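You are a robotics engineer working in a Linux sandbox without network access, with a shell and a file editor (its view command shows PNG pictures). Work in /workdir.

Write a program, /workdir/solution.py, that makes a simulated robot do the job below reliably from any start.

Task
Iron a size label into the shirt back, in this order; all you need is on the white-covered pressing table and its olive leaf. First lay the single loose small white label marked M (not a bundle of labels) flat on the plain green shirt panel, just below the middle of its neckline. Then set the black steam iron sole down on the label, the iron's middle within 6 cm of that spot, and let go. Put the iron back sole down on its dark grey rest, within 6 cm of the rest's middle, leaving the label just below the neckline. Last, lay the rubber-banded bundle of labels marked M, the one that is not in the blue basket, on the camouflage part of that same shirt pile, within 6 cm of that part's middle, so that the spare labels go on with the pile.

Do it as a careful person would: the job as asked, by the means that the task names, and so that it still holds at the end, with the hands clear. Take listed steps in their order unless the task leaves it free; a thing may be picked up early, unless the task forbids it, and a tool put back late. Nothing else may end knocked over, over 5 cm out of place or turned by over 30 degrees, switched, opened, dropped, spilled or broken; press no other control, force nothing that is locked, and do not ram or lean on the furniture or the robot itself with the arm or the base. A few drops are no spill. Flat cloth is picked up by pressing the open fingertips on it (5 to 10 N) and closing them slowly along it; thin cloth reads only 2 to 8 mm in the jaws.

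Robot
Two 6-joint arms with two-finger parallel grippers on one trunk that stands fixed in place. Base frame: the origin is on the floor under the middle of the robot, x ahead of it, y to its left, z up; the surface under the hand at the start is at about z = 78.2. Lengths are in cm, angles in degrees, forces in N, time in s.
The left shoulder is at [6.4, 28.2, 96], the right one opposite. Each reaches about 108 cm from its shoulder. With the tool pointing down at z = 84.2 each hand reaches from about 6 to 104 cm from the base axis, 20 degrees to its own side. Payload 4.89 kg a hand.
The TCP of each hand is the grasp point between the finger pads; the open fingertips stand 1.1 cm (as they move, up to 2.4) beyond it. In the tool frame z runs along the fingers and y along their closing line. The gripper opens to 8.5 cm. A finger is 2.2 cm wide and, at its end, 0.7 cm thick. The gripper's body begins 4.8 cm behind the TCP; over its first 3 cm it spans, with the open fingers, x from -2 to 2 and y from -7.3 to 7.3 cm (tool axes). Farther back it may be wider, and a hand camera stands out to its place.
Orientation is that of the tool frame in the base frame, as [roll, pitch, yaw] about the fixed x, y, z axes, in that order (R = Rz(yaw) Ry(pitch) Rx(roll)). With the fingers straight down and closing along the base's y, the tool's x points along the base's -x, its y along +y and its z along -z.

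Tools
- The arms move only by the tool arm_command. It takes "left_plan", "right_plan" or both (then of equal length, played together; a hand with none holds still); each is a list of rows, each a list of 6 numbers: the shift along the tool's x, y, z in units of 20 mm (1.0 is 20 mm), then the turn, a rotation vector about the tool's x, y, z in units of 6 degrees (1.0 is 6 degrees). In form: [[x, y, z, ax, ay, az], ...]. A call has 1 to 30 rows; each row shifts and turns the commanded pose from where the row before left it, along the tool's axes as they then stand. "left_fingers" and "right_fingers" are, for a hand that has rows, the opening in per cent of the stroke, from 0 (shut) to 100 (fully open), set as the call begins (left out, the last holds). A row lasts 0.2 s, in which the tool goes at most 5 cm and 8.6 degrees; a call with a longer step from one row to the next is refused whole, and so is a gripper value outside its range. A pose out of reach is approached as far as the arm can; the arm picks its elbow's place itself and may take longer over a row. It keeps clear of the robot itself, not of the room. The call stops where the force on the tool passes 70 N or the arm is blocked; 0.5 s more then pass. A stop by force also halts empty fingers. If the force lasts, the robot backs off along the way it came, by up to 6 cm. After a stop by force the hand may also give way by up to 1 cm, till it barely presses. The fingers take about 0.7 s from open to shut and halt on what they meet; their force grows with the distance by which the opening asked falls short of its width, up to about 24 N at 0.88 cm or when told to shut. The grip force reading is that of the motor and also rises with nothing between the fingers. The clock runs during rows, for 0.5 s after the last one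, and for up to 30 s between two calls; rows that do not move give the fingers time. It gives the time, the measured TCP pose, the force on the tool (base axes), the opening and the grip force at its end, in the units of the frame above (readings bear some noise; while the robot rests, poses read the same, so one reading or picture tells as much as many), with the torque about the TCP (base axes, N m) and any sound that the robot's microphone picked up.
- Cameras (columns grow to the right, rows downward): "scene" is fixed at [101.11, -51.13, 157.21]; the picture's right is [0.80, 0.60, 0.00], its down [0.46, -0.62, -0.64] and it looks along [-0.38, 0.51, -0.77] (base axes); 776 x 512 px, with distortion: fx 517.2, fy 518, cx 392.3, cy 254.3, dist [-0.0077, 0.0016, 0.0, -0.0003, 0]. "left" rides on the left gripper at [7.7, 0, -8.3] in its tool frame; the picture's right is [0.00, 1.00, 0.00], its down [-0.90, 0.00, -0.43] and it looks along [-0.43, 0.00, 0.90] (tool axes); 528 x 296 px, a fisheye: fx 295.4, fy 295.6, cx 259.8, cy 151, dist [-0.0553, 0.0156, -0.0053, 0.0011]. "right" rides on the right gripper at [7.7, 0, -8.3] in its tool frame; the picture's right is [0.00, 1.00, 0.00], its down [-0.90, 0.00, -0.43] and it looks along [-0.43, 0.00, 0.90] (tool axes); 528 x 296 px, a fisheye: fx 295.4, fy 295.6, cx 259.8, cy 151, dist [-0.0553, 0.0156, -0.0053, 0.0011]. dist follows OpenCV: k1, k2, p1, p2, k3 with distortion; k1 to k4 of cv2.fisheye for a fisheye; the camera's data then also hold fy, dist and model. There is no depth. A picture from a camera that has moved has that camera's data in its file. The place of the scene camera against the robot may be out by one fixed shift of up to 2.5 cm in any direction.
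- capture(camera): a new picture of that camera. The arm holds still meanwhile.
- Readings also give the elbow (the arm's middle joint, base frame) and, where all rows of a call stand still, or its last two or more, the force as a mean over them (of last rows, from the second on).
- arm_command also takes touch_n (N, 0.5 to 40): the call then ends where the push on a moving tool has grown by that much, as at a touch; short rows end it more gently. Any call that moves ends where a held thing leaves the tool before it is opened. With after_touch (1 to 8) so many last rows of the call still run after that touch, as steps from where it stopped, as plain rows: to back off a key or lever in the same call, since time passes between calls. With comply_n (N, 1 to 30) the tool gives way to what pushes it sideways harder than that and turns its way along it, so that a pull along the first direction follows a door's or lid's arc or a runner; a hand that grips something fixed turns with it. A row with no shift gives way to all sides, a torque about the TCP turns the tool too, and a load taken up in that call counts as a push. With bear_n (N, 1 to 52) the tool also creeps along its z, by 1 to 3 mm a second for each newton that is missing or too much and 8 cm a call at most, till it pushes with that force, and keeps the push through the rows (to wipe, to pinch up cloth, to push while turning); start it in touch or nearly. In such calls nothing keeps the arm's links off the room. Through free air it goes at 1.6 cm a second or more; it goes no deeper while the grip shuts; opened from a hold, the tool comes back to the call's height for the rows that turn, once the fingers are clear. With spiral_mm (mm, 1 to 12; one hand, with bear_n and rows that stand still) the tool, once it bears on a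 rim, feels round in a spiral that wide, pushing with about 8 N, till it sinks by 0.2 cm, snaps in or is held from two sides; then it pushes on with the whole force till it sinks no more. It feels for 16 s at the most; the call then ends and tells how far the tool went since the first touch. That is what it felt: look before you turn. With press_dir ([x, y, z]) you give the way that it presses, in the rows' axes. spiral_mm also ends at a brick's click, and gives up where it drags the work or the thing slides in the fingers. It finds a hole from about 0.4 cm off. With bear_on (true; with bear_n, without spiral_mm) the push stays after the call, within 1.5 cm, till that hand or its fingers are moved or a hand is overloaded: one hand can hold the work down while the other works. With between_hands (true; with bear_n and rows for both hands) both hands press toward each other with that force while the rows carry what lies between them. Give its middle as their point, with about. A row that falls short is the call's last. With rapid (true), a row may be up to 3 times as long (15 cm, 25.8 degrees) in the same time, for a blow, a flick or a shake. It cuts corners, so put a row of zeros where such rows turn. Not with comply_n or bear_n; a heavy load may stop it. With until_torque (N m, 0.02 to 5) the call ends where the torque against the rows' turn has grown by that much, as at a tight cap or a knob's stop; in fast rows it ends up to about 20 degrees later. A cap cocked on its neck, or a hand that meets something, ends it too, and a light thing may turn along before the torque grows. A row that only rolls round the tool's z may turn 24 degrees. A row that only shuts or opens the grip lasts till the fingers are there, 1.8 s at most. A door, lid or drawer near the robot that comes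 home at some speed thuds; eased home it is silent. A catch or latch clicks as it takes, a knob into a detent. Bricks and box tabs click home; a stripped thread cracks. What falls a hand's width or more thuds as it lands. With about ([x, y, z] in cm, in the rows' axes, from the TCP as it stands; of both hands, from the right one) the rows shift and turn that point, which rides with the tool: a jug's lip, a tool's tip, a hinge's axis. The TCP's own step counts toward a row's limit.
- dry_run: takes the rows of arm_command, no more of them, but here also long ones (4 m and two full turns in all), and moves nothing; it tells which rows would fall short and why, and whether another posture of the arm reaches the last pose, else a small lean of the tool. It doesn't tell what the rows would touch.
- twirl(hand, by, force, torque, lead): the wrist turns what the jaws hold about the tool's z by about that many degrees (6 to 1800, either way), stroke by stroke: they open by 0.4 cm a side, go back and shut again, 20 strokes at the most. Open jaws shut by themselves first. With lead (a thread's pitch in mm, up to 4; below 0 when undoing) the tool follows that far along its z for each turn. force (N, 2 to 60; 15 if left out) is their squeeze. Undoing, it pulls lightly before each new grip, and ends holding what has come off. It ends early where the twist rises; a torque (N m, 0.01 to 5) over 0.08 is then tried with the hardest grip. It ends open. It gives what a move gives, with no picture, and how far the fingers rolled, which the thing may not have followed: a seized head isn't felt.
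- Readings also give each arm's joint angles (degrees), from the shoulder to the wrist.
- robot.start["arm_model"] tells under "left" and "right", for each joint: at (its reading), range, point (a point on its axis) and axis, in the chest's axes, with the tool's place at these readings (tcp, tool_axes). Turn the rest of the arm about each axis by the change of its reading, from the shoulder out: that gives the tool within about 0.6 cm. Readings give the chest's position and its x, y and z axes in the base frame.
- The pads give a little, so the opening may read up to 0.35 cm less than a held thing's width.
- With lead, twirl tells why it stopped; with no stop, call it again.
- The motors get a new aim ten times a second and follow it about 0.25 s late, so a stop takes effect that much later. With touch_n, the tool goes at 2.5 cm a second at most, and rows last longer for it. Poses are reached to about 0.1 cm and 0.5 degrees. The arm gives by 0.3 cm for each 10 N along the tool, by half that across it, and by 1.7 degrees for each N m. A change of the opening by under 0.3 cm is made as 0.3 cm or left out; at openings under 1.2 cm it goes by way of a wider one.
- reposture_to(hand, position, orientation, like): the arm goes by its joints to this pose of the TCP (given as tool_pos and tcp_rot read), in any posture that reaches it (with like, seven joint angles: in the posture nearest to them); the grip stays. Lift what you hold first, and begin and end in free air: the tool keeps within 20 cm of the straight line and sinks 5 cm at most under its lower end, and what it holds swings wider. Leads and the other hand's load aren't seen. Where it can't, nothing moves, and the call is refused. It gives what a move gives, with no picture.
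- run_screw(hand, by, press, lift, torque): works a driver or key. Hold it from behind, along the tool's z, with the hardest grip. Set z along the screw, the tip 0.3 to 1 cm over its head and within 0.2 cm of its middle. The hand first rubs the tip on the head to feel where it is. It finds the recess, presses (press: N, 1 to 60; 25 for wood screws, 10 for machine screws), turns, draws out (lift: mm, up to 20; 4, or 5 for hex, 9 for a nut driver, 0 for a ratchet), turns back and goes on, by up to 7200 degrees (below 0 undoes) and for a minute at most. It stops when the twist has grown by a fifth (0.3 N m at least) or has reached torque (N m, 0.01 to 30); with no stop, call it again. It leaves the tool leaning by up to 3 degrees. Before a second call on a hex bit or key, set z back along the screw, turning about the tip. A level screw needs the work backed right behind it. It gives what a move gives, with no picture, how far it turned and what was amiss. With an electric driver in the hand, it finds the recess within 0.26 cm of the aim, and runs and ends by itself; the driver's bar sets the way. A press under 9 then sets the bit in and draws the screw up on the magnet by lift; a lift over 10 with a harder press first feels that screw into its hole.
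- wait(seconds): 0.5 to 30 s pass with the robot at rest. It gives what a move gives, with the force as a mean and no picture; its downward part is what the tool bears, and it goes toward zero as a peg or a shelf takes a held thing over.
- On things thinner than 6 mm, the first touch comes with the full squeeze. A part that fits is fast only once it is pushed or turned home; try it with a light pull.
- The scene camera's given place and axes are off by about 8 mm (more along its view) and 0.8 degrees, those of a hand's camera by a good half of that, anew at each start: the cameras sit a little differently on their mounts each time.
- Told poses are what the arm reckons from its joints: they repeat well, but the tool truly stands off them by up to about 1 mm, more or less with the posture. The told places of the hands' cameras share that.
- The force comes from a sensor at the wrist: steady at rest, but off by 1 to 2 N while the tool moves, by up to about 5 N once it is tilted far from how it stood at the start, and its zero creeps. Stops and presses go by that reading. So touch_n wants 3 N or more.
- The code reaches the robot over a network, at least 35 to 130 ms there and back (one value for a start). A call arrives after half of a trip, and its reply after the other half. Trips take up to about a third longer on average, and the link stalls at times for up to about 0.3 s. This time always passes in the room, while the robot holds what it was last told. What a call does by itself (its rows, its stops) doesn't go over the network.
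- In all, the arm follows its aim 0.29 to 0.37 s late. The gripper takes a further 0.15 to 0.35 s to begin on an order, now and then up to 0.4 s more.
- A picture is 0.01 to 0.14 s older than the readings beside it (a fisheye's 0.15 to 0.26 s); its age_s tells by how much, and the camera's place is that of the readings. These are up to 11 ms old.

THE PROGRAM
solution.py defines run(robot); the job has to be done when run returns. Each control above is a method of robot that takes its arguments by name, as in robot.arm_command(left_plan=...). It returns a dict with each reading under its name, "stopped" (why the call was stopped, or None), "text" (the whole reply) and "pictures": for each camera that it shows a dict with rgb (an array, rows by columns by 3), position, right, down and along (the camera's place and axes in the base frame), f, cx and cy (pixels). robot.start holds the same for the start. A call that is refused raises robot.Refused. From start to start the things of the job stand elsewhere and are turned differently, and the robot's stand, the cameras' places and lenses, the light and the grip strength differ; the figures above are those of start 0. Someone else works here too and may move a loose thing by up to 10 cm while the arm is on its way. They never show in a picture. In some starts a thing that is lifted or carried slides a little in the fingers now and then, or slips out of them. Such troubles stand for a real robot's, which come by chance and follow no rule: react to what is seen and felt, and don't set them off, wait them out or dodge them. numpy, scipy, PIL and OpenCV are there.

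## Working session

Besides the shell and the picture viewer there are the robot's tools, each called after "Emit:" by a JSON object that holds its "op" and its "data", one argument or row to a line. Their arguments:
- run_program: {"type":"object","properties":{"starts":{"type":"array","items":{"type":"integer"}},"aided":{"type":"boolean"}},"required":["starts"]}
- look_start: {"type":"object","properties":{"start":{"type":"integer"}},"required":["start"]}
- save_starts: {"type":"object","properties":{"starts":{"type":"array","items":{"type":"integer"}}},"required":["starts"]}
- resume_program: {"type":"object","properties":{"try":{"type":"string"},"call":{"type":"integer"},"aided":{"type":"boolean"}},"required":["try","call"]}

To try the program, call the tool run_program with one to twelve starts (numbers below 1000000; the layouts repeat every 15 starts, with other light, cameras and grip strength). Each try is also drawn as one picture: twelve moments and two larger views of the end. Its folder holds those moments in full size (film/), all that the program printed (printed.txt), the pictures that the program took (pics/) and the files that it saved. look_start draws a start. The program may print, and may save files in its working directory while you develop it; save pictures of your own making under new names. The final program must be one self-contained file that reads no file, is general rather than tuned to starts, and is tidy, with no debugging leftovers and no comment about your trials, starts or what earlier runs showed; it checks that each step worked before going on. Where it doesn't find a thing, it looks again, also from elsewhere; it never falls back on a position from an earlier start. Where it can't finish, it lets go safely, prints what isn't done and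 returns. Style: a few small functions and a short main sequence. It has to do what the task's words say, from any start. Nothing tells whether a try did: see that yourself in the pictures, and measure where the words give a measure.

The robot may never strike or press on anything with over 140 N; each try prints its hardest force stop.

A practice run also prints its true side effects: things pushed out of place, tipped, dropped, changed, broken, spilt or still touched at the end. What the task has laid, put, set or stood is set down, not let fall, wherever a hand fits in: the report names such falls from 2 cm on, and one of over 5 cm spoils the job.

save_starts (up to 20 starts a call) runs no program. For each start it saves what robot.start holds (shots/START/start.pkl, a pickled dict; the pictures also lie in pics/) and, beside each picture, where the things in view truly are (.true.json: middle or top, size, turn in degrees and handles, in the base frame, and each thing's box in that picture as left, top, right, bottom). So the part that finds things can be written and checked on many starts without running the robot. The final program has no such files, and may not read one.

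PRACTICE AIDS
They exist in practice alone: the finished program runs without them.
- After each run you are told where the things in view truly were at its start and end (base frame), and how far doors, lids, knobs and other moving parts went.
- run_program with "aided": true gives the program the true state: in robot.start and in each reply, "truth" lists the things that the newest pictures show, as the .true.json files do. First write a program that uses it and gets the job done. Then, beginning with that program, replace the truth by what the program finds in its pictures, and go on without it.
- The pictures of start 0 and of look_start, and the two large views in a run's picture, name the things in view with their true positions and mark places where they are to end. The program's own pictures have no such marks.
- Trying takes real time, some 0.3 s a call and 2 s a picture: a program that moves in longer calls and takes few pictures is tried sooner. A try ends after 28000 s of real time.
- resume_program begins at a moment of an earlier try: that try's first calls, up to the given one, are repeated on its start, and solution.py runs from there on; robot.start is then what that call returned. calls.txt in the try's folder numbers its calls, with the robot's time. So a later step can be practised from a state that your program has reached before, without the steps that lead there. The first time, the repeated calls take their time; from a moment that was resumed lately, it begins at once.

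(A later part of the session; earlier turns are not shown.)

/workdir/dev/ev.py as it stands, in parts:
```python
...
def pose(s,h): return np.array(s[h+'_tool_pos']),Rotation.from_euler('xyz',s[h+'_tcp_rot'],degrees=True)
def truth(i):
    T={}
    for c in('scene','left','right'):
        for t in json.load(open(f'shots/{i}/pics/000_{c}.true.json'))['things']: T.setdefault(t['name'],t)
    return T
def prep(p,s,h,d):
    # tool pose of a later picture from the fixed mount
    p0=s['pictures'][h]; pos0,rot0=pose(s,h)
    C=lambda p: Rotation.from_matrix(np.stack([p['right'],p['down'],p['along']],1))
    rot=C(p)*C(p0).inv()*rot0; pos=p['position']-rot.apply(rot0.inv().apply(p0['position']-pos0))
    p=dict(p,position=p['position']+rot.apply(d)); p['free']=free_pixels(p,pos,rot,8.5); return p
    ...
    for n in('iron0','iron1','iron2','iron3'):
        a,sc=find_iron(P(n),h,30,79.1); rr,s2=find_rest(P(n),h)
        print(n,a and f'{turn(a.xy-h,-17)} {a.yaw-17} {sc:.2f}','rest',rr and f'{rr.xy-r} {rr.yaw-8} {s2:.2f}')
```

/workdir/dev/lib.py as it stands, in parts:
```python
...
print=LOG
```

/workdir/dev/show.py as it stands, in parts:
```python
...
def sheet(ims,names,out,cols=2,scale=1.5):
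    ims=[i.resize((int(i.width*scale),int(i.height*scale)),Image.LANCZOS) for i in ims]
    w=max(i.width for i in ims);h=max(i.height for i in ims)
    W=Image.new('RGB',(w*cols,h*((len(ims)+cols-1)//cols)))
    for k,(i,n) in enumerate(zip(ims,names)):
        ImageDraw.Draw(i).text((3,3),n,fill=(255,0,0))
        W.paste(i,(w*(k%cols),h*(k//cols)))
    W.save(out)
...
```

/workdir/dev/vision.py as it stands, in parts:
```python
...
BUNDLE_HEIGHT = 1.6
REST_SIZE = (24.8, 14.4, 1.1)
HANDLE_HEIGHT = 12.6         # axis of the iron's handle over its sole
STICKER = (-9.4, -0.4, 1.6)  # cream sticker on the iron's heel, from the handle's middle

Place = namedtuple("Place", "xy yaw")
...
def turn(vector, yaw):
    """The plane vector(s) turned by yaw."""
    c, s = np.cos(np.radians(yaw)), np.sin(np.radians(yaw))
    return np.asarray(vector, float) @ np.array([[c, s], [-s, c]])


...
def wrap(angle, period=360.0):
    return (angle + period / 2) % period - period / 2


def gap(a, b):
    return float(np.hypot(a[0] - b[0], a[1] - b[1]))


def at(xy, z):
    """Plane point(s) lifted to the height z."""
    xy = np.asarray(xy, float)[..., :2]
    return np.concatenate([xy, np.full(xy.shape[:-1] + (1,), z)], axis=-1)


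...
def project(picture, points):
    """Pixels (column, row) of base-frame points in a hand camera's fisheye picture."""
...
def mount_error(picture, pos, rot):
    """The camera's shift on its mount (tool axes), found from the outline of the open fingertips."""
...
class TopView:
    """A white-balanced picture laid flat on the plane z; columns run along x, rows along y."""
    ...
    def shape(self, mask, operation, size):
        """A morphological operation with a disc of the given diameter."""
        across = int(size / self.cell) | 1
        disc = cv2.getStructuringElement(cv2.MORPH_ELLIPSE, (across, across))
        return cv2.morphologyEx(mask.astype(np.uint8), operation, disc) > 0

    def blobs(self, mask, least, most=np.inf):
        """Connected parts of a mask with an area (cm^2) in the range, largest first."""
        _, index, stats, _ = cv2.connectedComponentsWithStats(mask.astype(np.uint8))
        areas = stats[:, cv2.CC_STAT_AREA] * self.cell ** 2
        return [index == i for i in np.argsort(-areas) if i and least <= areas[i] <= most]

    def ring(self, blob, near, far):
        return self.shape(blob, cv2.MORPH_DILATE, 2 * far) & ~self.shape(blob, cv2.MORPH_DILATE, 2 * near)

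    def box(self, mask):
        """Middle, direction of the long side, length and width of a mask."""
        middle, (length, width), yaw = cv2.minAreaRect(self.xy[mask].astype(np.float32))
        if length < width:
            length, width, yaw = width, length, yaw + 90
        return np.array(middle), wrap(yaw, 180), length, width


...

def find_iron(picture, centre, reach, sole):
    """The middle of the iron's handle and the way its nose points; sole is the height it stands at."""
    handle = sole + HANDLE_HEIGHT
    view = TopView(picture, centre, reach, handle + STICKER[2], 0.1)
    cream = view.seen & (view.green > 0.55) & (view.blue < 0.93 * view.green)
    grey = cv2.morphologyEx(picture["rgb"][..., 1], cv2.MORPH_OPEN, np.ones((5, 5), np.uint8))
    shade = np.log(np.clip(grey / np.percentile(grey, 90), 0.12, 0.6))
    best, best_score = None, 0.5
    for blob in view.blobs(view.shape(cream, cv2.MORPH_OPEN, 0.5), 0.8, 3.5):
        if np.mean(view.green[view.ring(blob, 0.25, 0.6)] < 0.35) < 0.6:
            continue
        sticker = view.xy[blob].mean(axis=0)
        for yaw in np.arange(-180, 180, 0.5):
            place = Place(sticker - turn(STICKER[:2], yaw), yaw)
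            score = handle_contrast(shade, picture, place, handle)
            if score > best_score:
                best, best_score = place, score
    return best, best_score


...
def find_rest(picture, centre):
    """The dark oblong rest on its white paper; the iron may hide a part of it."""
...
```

```bash
cd /workdir; cat dev/lib.py; cat dev/e5.py; cat dev/e6.py; cat dev/show.py; cat dev/reach.py; ls runs shots | head -80
```

```text
import numpy as np, cv2, pickle
from scipy.spatial.transform import Rotation as Rot

def down(yaw=0.0, lean=0.0):
    return Rot.from_euler('z', yaw, degrees=True) * Rot.from_euler('y', 180 + lean, degrees=True)

def project(pic, pts):
    d = np.asarray(pts, float) - pic['position']
    x, y, z = d @ pic['right'], d @ pic['down'], d @ pic['along']
    k = pic['dist']
    if pic['model'] == 'fisheye':
        r = np.hypot(x, y) + 1e-9
        t = np.arctan2(r, z)
        s = t * (1 + k[0]*t**2 + k[1]*t**4 + k[2]*t**6 + k[3]*t**8) / r
        u, v = x*s, y*s
    else:
        z = np.maximum(z, 1e-3)
        x, y = x/z, y/z
        r2 = np.minimum(x*x + y*y, 4)
        s = 1 + k[0]*r2 + k[1]*r2**2 + k[4]*r2**3
        u = x*s + 2*k[2]*x*y + k[3]*(r2 + 2*x*x)
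        v = y*s + k[2]*(r2 + 2*y*y) + 2*k[3]*x*y
    return np.stack([pic['f']*u + pic['cx'], pic['fy']*v + pic['cy']], -1)

class Arm:
    def __init__(s, robot, hand):
        s.robot, s.hand, s.last = robot, hand, robot.start
    @property
    def pos(s): return np.array(s.last[s.hand+'_tool_pos'], float)
    @property
    def rot(s): return Rot.from_euler('xyz', s.last[s.hand+'_tcp_rot'], degrees=True)
    def log(s, tag=''):
        L=s.last;h=s.hand
        LOG(tag, 't',L.get('time'), h, L[h+'_tool_pos'], L[h+'_tcp_rot'], 'F', L[h+'_force'], 'T', L[h+'_ft_torque'], 'w', L[h+'_grip_width'], L[h+'_finger_force'], 'stop', (L['stopped'] or '')[:60], [l[:150] for l in L['text'].split('\n') if l!=L['stopped'] and not l.startswith(('left_','right_','time','chest','left joints','right joints'))])
    def rows(s, rows, width=None, **kw):
        if width is not None: kw[s.hand+'_fingers'] = float(np.clip(width/8.5*100,0,100))
        s.last = s.robot.arm_command(**{s.hand+'_plan': [list(map(float,r)) for r in rows]}, **kw)
        s.log()
        return s.last
    def move(s, pos, rot=None, step=4.0, turn=8.0, width=None, **kw):
        p0, r0 = s.pos, s.rot
        rot = r0 if rot is None else rot
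        d = np.asarray(pos, float) - p0
        w = (r0.inv()*rot).as_rotvec(degrees=True)
        n = int(max(1, np.ceil(np.linalg.norm(d)/step), np.ceil(np.linalg.norm(w)/turn)))
        rows = [list((r0*Rot.from_rotvec(w*i/n, degrees=True)).inv().apply(d/n)/2) + list(w/n/6) for i in range(n)]
        for i in range(0, n, 30):
            s.rows(rows[i:i+30], width, **kw)
            if s.last['stopped']: break
        return s.last
    def snap(s, name, cam=None):
        cam = cam or s.hand
        r = s.robot.capture(camera=cam)
        pickle.dump(r, open(name+'.pkl','wb'))
        return r

def tr(r, name):
    return [t for t in r.get('truth', {}).get('things', []) if t['name']==name] if isinstance(r.get('truth'),dict) else [t for t in r.get('truth',[]) if t['name']==name]
Z=[0]*6
KEYS={66.54:0,63.15:1,64.05:2,50.17:3,56.84:4,52.42:5,52.18:6,57.2:7,69.24:8,51.72:9,57.82:10,56.74:11,58.82:12,58.88:13,67.69:14,50.56:15,50.19:16,60.18:17,67.77:18,53.56:19}
def lab(r,n=''):
    t=tr(r,'size label')
    if not t: print('##',n,'label unseen'); return None
    t=t[0]; k=np.array(t['own_corners'])
    print('##',n,'c',t['centre'],'top',t['top_z'],'len %.1f wid %.1f'%(np.linalg.norm(k[1]-k[0]),np.linalg.norm(k[2]-k[1])),'cz',k[:,2],'open',t['lies_open'])
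    return t
def LOG(*a):
    with open('log.txt','a') as f: f.write(' '.join(map(str,a))+'\n')
print=LOG
def U(a): return np.array([np.cos(np.radians(a)),np.sin(np.radians(a)),0])
def run(robot):
    L, R = Arm(robot,'left'), Arm(robot,'right')
    t=tr(robot.start,'size label')[0]
    c=np.array(t['centre']); k=np.array(t['own_corners']); e=k[1]-k[0]
    a=np.degrees(np.arctan2(e[1],e[0]))
    yaw=(a-90+90)%180-90
    g=np.array(tr(robot.start,'panel neck area')[0]['top'])+[0,0,.2]
    def see(n): return lab(L.snap(n),n)
    w0=3.6
    L.move(c+[0,0,8], down(yaw), width=w0)
    L.move(c+[0,0,3.2], down(yaw))
    L.move(c+[0,0,0.5], down(yaw), step=0.3, touch_n=4)
    L.rows([Z]*3, bear_n=7)
    L.rows([Z]*5, width=0, bear_n=7)
    L.move(c+[0,0,8], down(yaw), step=1)
    L.move(g+[0,0,8], down(0))
    L.move(g+[0,0,3.5], down(0))
    L.move(g+[0,0,1], down(0), step=0.3, touch_n=3)
    L.rows([Z]*3, bear_n=5)
    L.rows([Z]*5, width=w0, bear_n=5); see('a6')
    L.move(g+[0,0,7], down(0), step=1); t=see('a7')
    p=np.array(t['centre']); p[2]=78.2
    for i,d in enumerate((0,-1.7,1.7)):
        q=p+[0,d,0]
        L.move(q+[0,0,4.5], down(90), width=0.8)
        L.move(q+[0,0,1], down(90), step=0.3, touch_n=6)
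        L.rows([Z]*3, bear_n=8)
        L.move(q+[0,0,5], down(90), step=1); see('a8%d'%i)
    L.move(g+[0,0,7], down(0), width=8.5); t=see('a9')
    L.move([50,55,105],down(0),width=8.5)
    it=tr(robot.start,'steam iron')[0]
    h=np.array(it['handles'][0])-1.3*U(17)
    def iron(n):
        r=R.snap(n,'scene'); lab(r,n); print('##',n,[{k:v for k,v in t.items() if k in('centre','yaw','tilt','foot_top_z','handles')} for t in tr(r,'steam iron')],[t['axis'] for t in tr(r,'iron heat dial')]); R.snap(n+'h')
    def grab(h,y):
        R.move(h+[0,0,-0.6],down(y,-30),step=1.5,touch_n=10)
        R.rows([Z]*5,width=0)
    def put(q,y):
        R.move(q+[0,0,-2],down(y,-30),step=.3,touch_n=22); R.rows([Z]*3)
    R.move(h+[0,0,10],down(17,-30),width=6.5)
    d=robot.dry_run(right_plan=[[0,0,15,0,0,0],[0,30,0,0,0,0]]); print({k:v for k,v in d.items() if k!='truth'})
    d=robot.dry_run(right_plan=[[0,0,1,0,0,0]]); print({k:v for k,v in d.items() if k!='truth'})
    grab(h,17); iron('b0')
    p=R.pos
    R.move(p+[0,0,3],step=.5); R.rows([Z]*3); iron('b1')
    q=np.array([g[0],g[1],p[2]-.9])-U(40)*4.3+U(130)*1
    R.move(q+[0,0,3.5],down(40,-30),step=2); R.rows([Z]*3); iron('b2')
    put(q,40); iron('b3')
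    R.rows([Z]*5,width=7.5); 
    q=R.pos
    R.move(q+[0,0,5]-U(40)*2); iron('b4')
    R.move(q); R.rows([Z]*5,width=0)
    R.move(q+[0,0,3.5],step=.5); iron('b5')
    R.move(p+[0,0,2.6],down(10,-30),step=2); iron('b6')
    put(p,10); iron('b7')
    R.rows([Z]*5,width=7.5); 
    R.move(p+[0,0,10]); iron('b8')
    L.move(g+[0,0,10],down(0)); see('c')
def U(a): return np.array([np.cos(np.radians(a)),np.sin(np.radians(a)),0])
def run(robot):
    L, R = Arm(robot,'left'), Arm(robot,'right')
    rng=np.random.default_rng(int(robot.start['left_tool_pos'][0]*100))
    j=lambda s: np.array([*rng.normal(0,s,2),0])
    c=np.array(tr(robot.start,'size label')[0]['centre'])
    b=np.array(tr(robot.start,'rubber-banded label bundle')[0]['centre'])
    h=np.array(tr(robot.start,'steam iron')[0]['handles'][0])
    L.move([64,24,116],down(0,10)); L.snap('shirt')
    R.move([62,-24,116],down(0,5)); R.snap('iron0')
    R.move(h+[-3,0,17]+j(1),down(17+rng.normal(0,4),0)); R.snap('iron1')
    R.move(h+[-4,0,11]+j(.3),down(17,0)); R.snap('iron2')
    R.move(h-1.3*U(17)+[0,0,9]+j(.3),down(17,-20)); R.snap('iron3')
    R.move([38,-24,116],down(0,20)); R.snap('leafR')
    L.move([38,24,116],down(0,20)); L.snap('leafL')
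    R.move(b+[0,0,11]+j(1),down(0,0)); R.snap('bundle')
    R.move([38,-35,110])
    L.move(c+[0,0,11]+j(1),down(0,0)); L.snap('label')
import sys,pickle,glob,numpy as np
from PIL import Image, ImageDraw
def sheet(ims,names,out,cols=2,scale=1.5):
    ims=[i.resize((int(i.width*scale),int(i.height*scale)),Image.LANCZOS) for i in ims]
    w=max(i.width for i in ims);h=max(i.height for i in ims)
    W=Image.new('RGB',(w*cols,h*((len(ims)+cols-1)//cols)))
    for k,(i,n) in enumerate(zip(ims,names)):
        ImageDraw.Draw(i).text((3,3),n,fill=(255,0,0))
        W.paste(i,(w*(k%cols),h*(k//cols)))
    W.save(out)
if __name__=='__main__':
    out,cols,scale=sys.argv[1],int(sys.argv[2]),float(sys.argv[3])
    ims=[];names=[]
    for f in sys.argv[4:]:
        if f.endswith('.pkl'):
            r=pickle.load(open(f,'rb'))
            for c,p in r['pictures'].items(): ims.append(Image.fromarray(p['rgb']));names.append(f[-30:])
        else: ims.append(Image.open(f).convert('RGB'));names.append(f[-34:])
    sheet(ims,names,out,cols,scale)
import numpy as np,sys,pickle
sys.path.insert(0,'dev')
from lib import down,project,tr
import builtins
def ext(side,p,R):
    z=R.apply([0,0,1]); w=np.array(p)-24.2*z-[6,42*side,96]
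    a=np.arctan2(w[1],w[0])+side*np.arcsin(13.3/np.hypot(*w[:2]))
    n=np.array([-np.sin(a),np.cos(a),0]); f=np.array([np.cos(a),np.sin(a),0])
    d5=np.cross(z,n); d5/=np.linalg.norm(d5); d5*=np.sign(d5@f)
    w1=w-10*d5
    return np.hypot(w1@f,w1[2])
if __name__=='__main__':
  for dx,dy in[(0,0),(0,-5),(0,-10),(5,0),(5,-5),(5,-10)]:
    g=np.array([80+dx,26.3+dy]); out=[]
    for lean in(0,10,15,20,25,30,35):
        b=min((ext(-1,[*(g-4.5*np.array([np.cos(np.radians(y)),np.sin(np.radians(y))])),94],down(y,-lean)),y) for y in range(0,80,5))
        out.append('%d:%.1f(%d)'%(lean,*b))
    print(dx,dy,*out)
  for n in('b0','b1','b2','b3'):
    r=pickle.load(open(f'runs/006_start4/{n}h.pkl','rb')); r2=pickle.load(open(f'runs/006_start4/{n}.pkl','rb'))
    print(n,[(k,t['centre'],t.get('axis'),t.get('handles')) for k in('steam iron','iron heat dial','steam button') for t in (tr(r2,k) or tr(r,k))])
  import cv2
  from PIL import Image
  ims=[]
  u=np.array([np.cos(np.radians(17)),np.sin(np.radians(17)),0]);v=np.array([-u[1],u[0],0])
  for n,z in(('b1',91.7),('b3',91.7),('b4',91.7),('b1',80),('b4',80),('b5',80)):
    p=pickle.load(open(f'runs/002_start0/{n}.pkl','rb'))['pictures']['right']
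    U,V=np.meshgrid(np.arange(-15,19,1/15),np.arange(10,-14,-1/15))
    P=np.array([78.7,-13.4,z])+U[...,None]*u+V[...,None]*v
    m=project(p,P).astype('f4'); im=cv2.remap(p['rgb'],m,None,cv2.INTER_CUBIC)
    im=(255*(im/255)**.6).astype('u1')
    for k in range(-15,19,5): cv2.line(im,((k+15)*15,0),((k+15)*15,400),(255,0,0) if k else (0,255,0),1)
    for k in range(-10,11,5): cv2.line(im,(0,(10-k)*15),(600,(10-k)*15),(255,0,0) if k else (0,255,0),1)
    ims.append(im)
  Image.fromarray(np.vstack([np.hstack(ims[:3]),np.hstack(ims[3:])])).save('pics/v.png')
runs:
002_start0
003_start0
004_start0
004_start1
004_start2
004_start3
004_start4
005_start4
006_start4
007_start4
009_start21
009_start33
009_start35
009_start37
009_start8

shots:
0
1
10
11
12
13
14
15
16
17
18
19
2
20
21
22
23
24
25
26
27
28
29
3
30
31
32
33
34
35
36
37
38
39
4
5
6
7
8
9
```

View /workdir/start0/pics/000_scene.png

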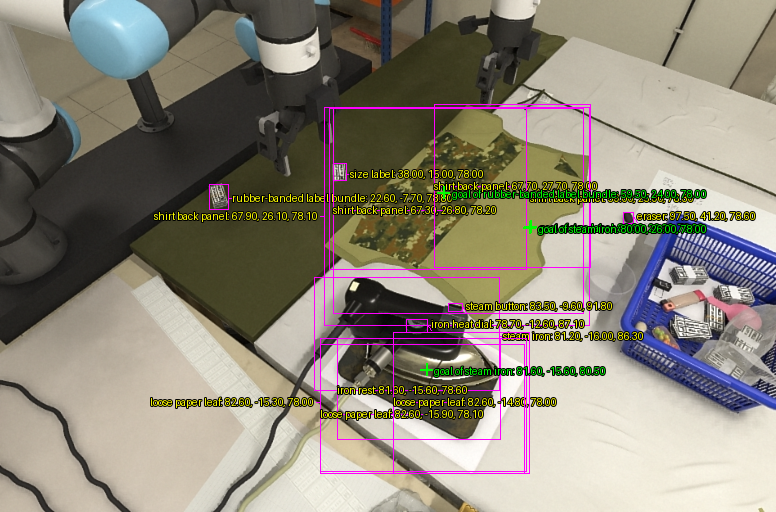

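```bash
cd /workdir; python dev/show.py pics/s.png 4 0.9 $(for i in 8 21 33 35 37; do for n in iron0 iron1 iron2 iron3; do echo runs/009_start$i/$n.pkl; done; done)
```

```text
(no output)
```

View /workdir/pics/s.png

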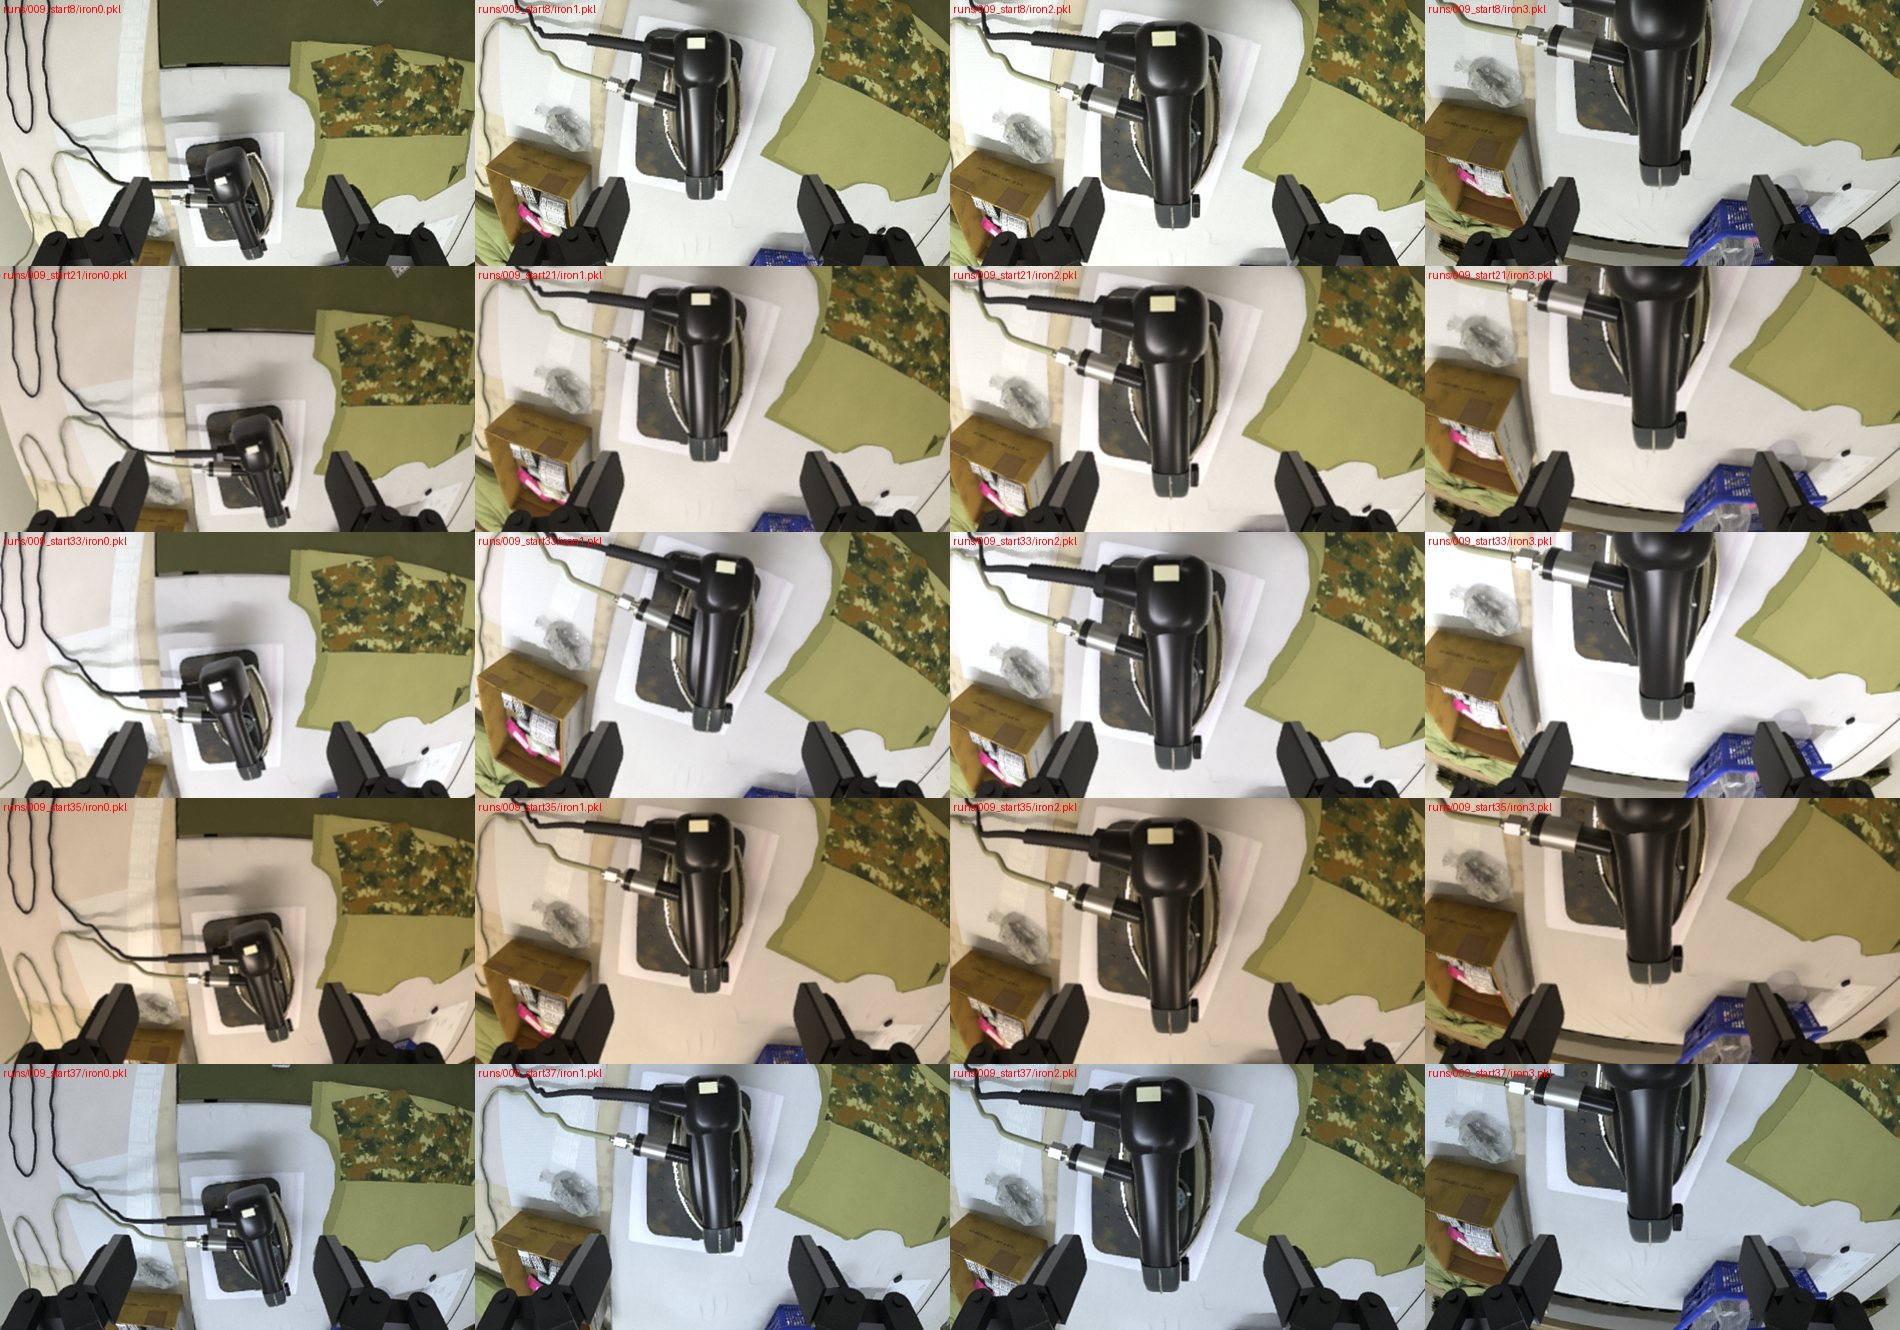

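```bash
cd /workdir; cat > dev/d1.py <<'E'
import sys; sys.path.insert(0,'dev')
from ev import *
from show import sheet
from PIL import Image
ims=[];names=[]
for i in (8,21,33,35,37):
    s=pickle.load(open(f'shots/{i}/start.pkl','rb')); T=truth(i)
    d={h:mount_error(s['pictures'][h],*pose(s,h)) for h in('left','right')}
    def P(n):
        r=pickle.load(open(f'runs/009_start{i}/{n}.pkl','rb')); h,p=list(r['pictures'].items())[0]; return prep(p,s,h,d[h])
    h=np.array(T['steam iron']['handles'][0][:2])
    for n in('iron0','iron1','iron2'):
        p=P(n)
        view=TopView(p,h,16,93.3,0.1)
        cream = view.seen & (view.green > 0.5) 
        for b in view.blobs(view.shape(cream, cv2.MORPH_OPEN, 0.5), 0.5, 5):
            xy=view.xy[b].mean(0)
            if gap(xy,h+turn((-9.4,0),17))<3: print(i,n,turn(xy-h,-17),b.sum()*.01,view.rgb[b].mean(0),np.mean(view.green[view.ring(b, 0.25, 0.6)] < 0.35), view.box(b)[1:])
        U,V=np.meshgrid(np.arange(-14,14,1/15),np.arange(8,-8,-1/15))
        m=project(p,at(h+turn(np.stack([U,V],-1),17),91.7)).astype('f4'); im=cv2.remap(p['rgb'],m,None,cv2.INTER_CUBIC)
        im=(255*(im/255)**.6).astype('u1')
        for k in range(-10,14,5): cv2.line(im,((k+14)*15,0),((k+14)*15,400),(255,0,0) if k else (0,255,0),1)
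        for k in range(-5,6,5): cv2.line(im,(0,(8-k)*15),(600,(8-k)*15),(255,0,0) if k else (0,255,0),1)
        ims.append(Image.fromarray(im));names.append(f'{i}{n}')
sheet(ims,names,'pics/s.png',3,1.1)
E
python dev/d1.py
```

```text
8 iron0 [-9.74  0.34] 4.24 [ 0.78  0.78  0.77] 0.8301282051282052 (12.094788551330566, 2.786734104156494, 1.7740119695663452)
8 iron1 [-10.06  -0.15] 1.6 [ 0.91  0.92  0.83] 1.0 (-71.56548881530762, 1.5811389684677124, 1.043552279472351)
8 iron1 [-7.01 -0.8 ] 0.65 [ 0.64  0.64  0.65] 0.79375 (63.4353141784668, 1.07331383228302, 0.6260988712310791)
8 iron2 [-10.17  -0.1 ] 1.54 [ 0.86  0.86  0.71] 1.0 (-71.56532287597656, 1.5811386108398438, 0.980307400226593)
8 iron2 [-7.2  -0.73] 0.66 [ 0.65  0.65  0.66] 0.79375 (63.4351692199707, 1.073313593864441, 0.6261042356491089)
21 iron0 [-10.28  -0.3 ] 3.13 [ 0.78  0.77  0.74] 0.8884892086330936 (0.0, 2.299994945526123, 1.700000524520874)
21 iron1 [-10.09  -0.16] 1.6300000000000001 [ 0.88  0.87  0.76] 1.0 (-74.05485153198242, 1.64832603931427, 1.03020441532135)
21 iron2 [-10.32  -0.07] 1.5 [ 0.85  0.82  0.66] 1.0 (-74.054274559021, 1.5796470642089844, 0.9889951348304749)
21 iron2 [-7.38 -0.71] 0.54 [ 0.65  0.63  0.62] 0.7866666666666666 (63.43516540527344, 0.9391516447067261, 0.5813779234886169)
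33 iron0 [-9.09 -0.26] 4.67 [ 0.75  0.75  0.75] 0.9100817438692098 (8.746092796325684, 3.45169997215271, 1.7790687084197998)
33 iron1 [-10.08  -0.11] 1.67 [ 0.86  0.85  0.74] 1.0 (-71.56526947021484, 1.612763524055481, 1.043552041053772)
33 iron2 [-10.15  -0.12] 1.56 [ 0.82  0.8   0.67] 1.0 (-73.30099678039551, 1.589990496635437, 1.0057182312011719)
35 iron0 [-9.61 -0.58] 3.5300000000000002 [ 0.77  0.75  0.68] 0.8988095238095238 (4.39873743057251, 3.0141725540161133, 1.7870296239852905)
35 iron1 [-10.08  -0.28] 1.68 [ 0.86  0.84  0.67] 1.0 (-73.30059623718262, 1.6474617719650269, 1.0440304279327393)
35 iron2 [-10.18  -0.25] 1.48 [ 0.77  0.73  0.57] 1.0 (-71.56530570983887, 1.5495169162750244, 0.9803075790405273)
37 iron0 [-10.12  -0.37] 1.84 [ 0.91  0.91  0.81] 0.8495575221238938 (-71.5639591217041, 1.67600679397583, 1.1384248733520508)
37 iron0 [-8.43 -0.99] 1.52 [ 0.62  0.62  0.65] 0.6981132075471698 (26.565271377563477, 1.8782979249954224, 0.9838708639144897)
37 iron1 [-9.96 -0.19] 1.59 [ 0.91  0.91  0.78] 0.9859154929577465 (-71.56466865539551, 1.6127617359161377, 1.0119315385818481)
37 iron2 [-10.12  -0.12] 1.46 [ 0.79  0.8   0.68] 0.9951690821256038 (-71.56537818908691, 1.549517273902893, 0.9803069233894348)
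```

View /workdir/pics/s.png

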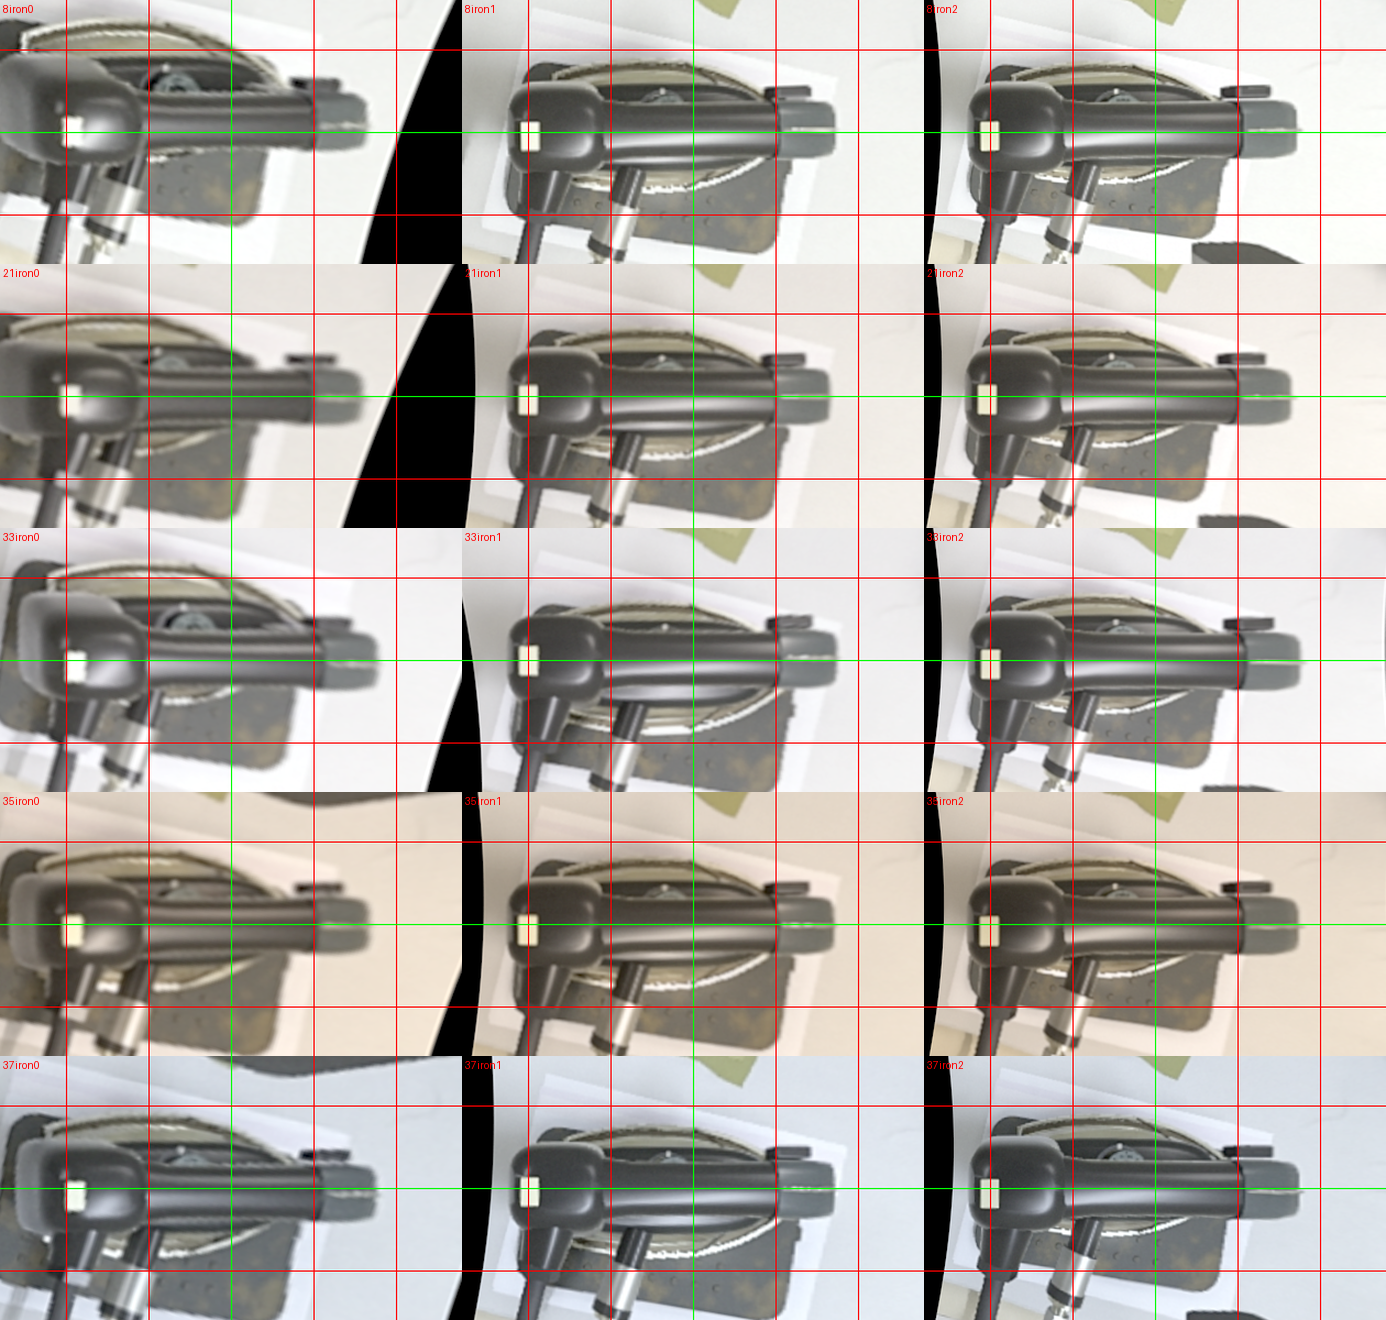

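```bash
cd /workdir; python - <<'E'
s=open('dev/vision.py').read()
i=s.index('def find_iron(')
s=s[:i]+'''def locate(picture, centre, reach, z, pattern, least):
    """The place within reach of centre where a pattern of light and dark boxes fits the plane z best."""
    place = Place(np.asarray(centre[:2], float), 0.0)
    for cell, span, turns in ((0.25, reach, np.arange(-180, 180, 3.0)), (0.1, 1.0, np.arange(-3, 3.1, 0.5))):
        view = TopView(picture, place.xy, span + 17.0, z, cell)
        lightness = np.where(view.seen, np.clip((view.green - 0.42) * 5, -1, 1), 0).astype(np.float32)
        near = np.linalg.norm(view.xy - place.xy, axis=-1) < span
        best = -np.inf
        for yaw in place.yaw + turns:
            fit = np.where(near, cv2.filter2D(lightness, -1, stencil(pattern, yaw, cell)), -1)
            if fit.max() > best:
                best, place = fit.max(), Place(view.xy.reshape(-1, 2)[fit.argmax()], wrap(yaw))
    return (place if best > least else None), best


def stencil(pattern, yaw, cell):
    """The boxes of a pattern painted over one another; the light and the dark weights each sum to a half."""
    half = int(17.0 / cell)
    weights = np.zeros((2 * half + 1, 2 * half + 1), np.float32)
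    for weight, back, front, right, left in pattern:
        corners = turn([(back, right), (front, right), (front, left), (back, left)], yaw) / cell + half
        cv2.fillConvexPoly(weights, np.round(16 * corners).astype(np.int32), weight, shift=4)
    return 0.5 * weights / np.where(weights > 0, weights[weights > 0].sum(), -weights[weights < 0].sum())
'''
s=s.replace('''REST_SIZE = (24.8, 14.4, 1.1)
HANDLE_HEIGHT = 12.6         # axis of the iron's handle over its sole
STICKER = (-9.4, -0.4, 1.6)  # cream sticker on the iron's heel, from the handle's middle
''','''REST_HEIGHT = 1.1
HANDLE_HEIGHT = 12.6         # axis of the iron's handle over its sole
HANDLE_WIDTH = 3.2

# Looks from above, as boxes (weight, back, front, right, left) about the middle; light weighs over 0.
REST_PATTERN = [(1, -13.9, 13.9, -8.7, 8.7), (-1, -12.4, 12.4, -7.2, 7.2), (0, -10.9, 10.9, -5.7, 5.7)]
HANDLE_PATTERN = [(1, 7.0, 9.4, -2.6, 2.8), (-1, 5.0, 8.3, -1.5, 1.7),         # the nose
                  (-0.3, -5.0, 5.0, -1.4, 1.5),                               # the grip
                  (-1, -11.2, -8.8, -2.0, 1.8), (4, -10.6, -9.6, -0.9, 0.6)]  # the heel and its sticker
''')
open('dev/vision.py','w').write(s)
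s=open('dev/ev.py').read()
s=s.replace("a,sc=find_iron(P(n),h,30,79.1); rr,s2=find_rest(P(n),h)","t0=time.time(); a,sc=locate(P(n),h+3,25,93.2,HANDLE_PATTERN,0); rr,s2=locate(P(n),h,16,79.1,REST_PATTERN,0)")
s=s.replace("{rr.yaw-8} {s2:.2f}')","{wrap(rr.yaw-8,180)} {s2:.2f}',round(time.time()-t0,1))")
open('dev/ev.py','w').write(s)
E
python dev/ev.py;  python dev/show.py pics/s.png 3 1.1 $(for i in 8 21 33 35 37; do for n in leafL leafR shirt; do echo runs/009_start$i/$n.pkl; done; done)
```

```text
== 8 {'left': array([-0.23, -0.31,  0.41]), 'right': array([ 0.09, -0.17, -0.28])}
leafL
leafR  B[-0.62 -0.15] 1 6.1x3.1 b0.11  L[-1.1   0.08] 1 6.0x3.0 b0.00
label  L[-0.11 -0.04] 0 5.8x2.9 b0.00
bundle  B[-0.23 -0.03] 1 5.8x2.9 b0.16
shirt (array([ 3.71,  1.76]), 1, array([-0.1 ,  1.69]))
iron0 [-7.96  2.54] 156.5 0.61 rest [-1.15  0.7 ] 0.5 0.47 1.0
iron1 [ 0.07  0.24] 1.5 0.67 rest [-0.3  0.2] 1.0 0.48 1.0
iron2 [-1.82  0.19] 0.0 0.57 rest [-0.65  0.2 ] 1.5 0.39 1.0
iron3 [-0.96 -2.63] 34.5 0.49 rest [-0.3  0.1] 2.0 0.31 0.9
== 21 {'left': array([-0.17,  0.08, -0.08]), 'right': array([ 0.05, -0.12,  0.5 ])}
leafL  B[-0.8 -0.9] -2 6.2x3.2 b0.06  L[-0.69  0.18] -0 6.0x3.1 b0.00
leafR  B[-0.9 -0. ] -2 6.0x3.0 b0.10  L[-0.81 -0.24] -2 5.9x2.9 b0.00
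label  L[-0.03  0.01] -1 5.9x2.9 b0.00
bundle  B[-0.49 -0.04] -1 6.1x2.9 b0.17
shirt (array([ 4.24,  1.22]), 2, array([-0.35, -0.39]))
iron0 [-9.18 -0.96] -161.0 0.65 rest [-1.25 -0.25] -0.5 0.51 1.0
iron1 [ 0.01  0.05] 0.5 0.65 rest [-0.75  0.1 ] 1.0 0.48 1.0
iron2 [-2.01 -0.07] 1.5 0.63 rest [-1.05 -0.05] 1.0 0.44 0.9
iron3 [ 16.6   9.3] -157.0 0.51 rest [ 5.75  1.45] -2.0 0.31 0.9
== 33 {'left': array([-0.48,  0.03,  0.11]), 'right': array([ 0.19, -0.18,  0.8 ])}
leafL  B[-0.07 -0.79] -2 6.5x3.6 b0.08  L[-0.19  0.01] -1 6.1x3.2 b0.00
leafR  B[ 0.08  0.43] -1 6.2x3.6 b0.09  L[-0.06  0.18] 1 6.1x3.1 b0.00
label  L[-0.08 -0.27] -0 5.9x2.9 b0.01
bundle  B[-0.29  0.03] -1 6.2x3.1 b0.16  L[-0.47 -1.  ] -0 5.4x2.7 b0.00
shirt (array([ 4.75,  1.45]), 0, array([ 0.01, -0.7 ]))
iron0 [-0.02  0.27] 1.0 0.67 rest [-0.3  0.1] -0.5 0.48 0.9
iron1 [ 0.01  0.05] 0.0 0.68 rest [-0.1   0.25] 1.0 0.44 0.9
iron2 [-1.77 -0.14] 2.0 0.59 rest [-0.55  0.1 ] 0.5 0.43 0.9
iron3 [ 17.57   6.5 ] -182.5 0.52 rest [ 5.9  1.5] 3.5 0.29 0.9
== 35 {'left': array([ 0.46,  0.11, -0.07]), 'right': array([-0.04,  0.35,  0.68])}
leafL  B[-0.35 -0.95] 1 6.1x3.7 b0.07  L[-0.59 -0.11] -1 5.9x3.0 b0.01
leafR  B[-0.45 -0.05] 1 6.1x2.8 b0.10  L[-0.64 -0.29] 1 5.8x2.9 b0.00
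label  L[-0.24 -0.08] -1 5.8x2.9 b0.01
bundle  B[-0.12 -0.  ] 1 5.8x2.9 b0.16
shirt (array([ 4.24,  0.97]), 2, array([ 0.63,  5.16]))
iron0 [-0.17 -0.05] 0.5 0.69 rest [-0.75 -0.3 ] 0.5 0.53 0.9
iron1 [ 0.  0.] 1.0 0.70 rest [-0.2  -0.05] 1.0 0.47 0.9
iron2 [-1.83 -0.33] 2.5 0.64 rest [-0.55 -0.15] 0.5 0.46 0.9
iron3 [  0.86 -14.28] 138.0 0.51 rest [-0.05  0.85] -3.0 0.33 0.9
== 37 {'left': array([-0.14,  0.6 ,  0.24]), 'right': array([-0.51,  0.45,  0.24])}
leafL  B[ 0.3 -1.5] -3 6.0x3.4 b0.08  L[-0.04 -0.19] 1 6.0x3.1 b0.00
leafR  B[ 0.01 -0.16] -0 6.3x3.1 b0.07  L[-0.28 -0.58] 1 5.8x2.9 b0.01
label  L[ 0.04 -0.12] -1 6.0x3.0 b0.01
bundle  B[-0.11 -0.06] -0 5.8x2.9 b0.18
shirt (array([ 4.95,  0.95]), 2, array([ 0.74, -0.11]))
iron0 [-0.03 -0.1 ] 0.5 0.72 rest [-0.25 -0.3 ] 0.0 0.53 0.9
iron1 [ 0.11  0.02] 0.5 0.68 rest [ 0.1  0. ] 0.5 0.46 0.9
iron2 [-1.59 -0.4 ] 4.0 0.62 rest [-0.4  -0.05] 0.5 0.43 0.9
iron3 [  1.48 -14.83] 138.0 0.53 rest [ 0.2   0.85] -4.0 0.33 0.9
```

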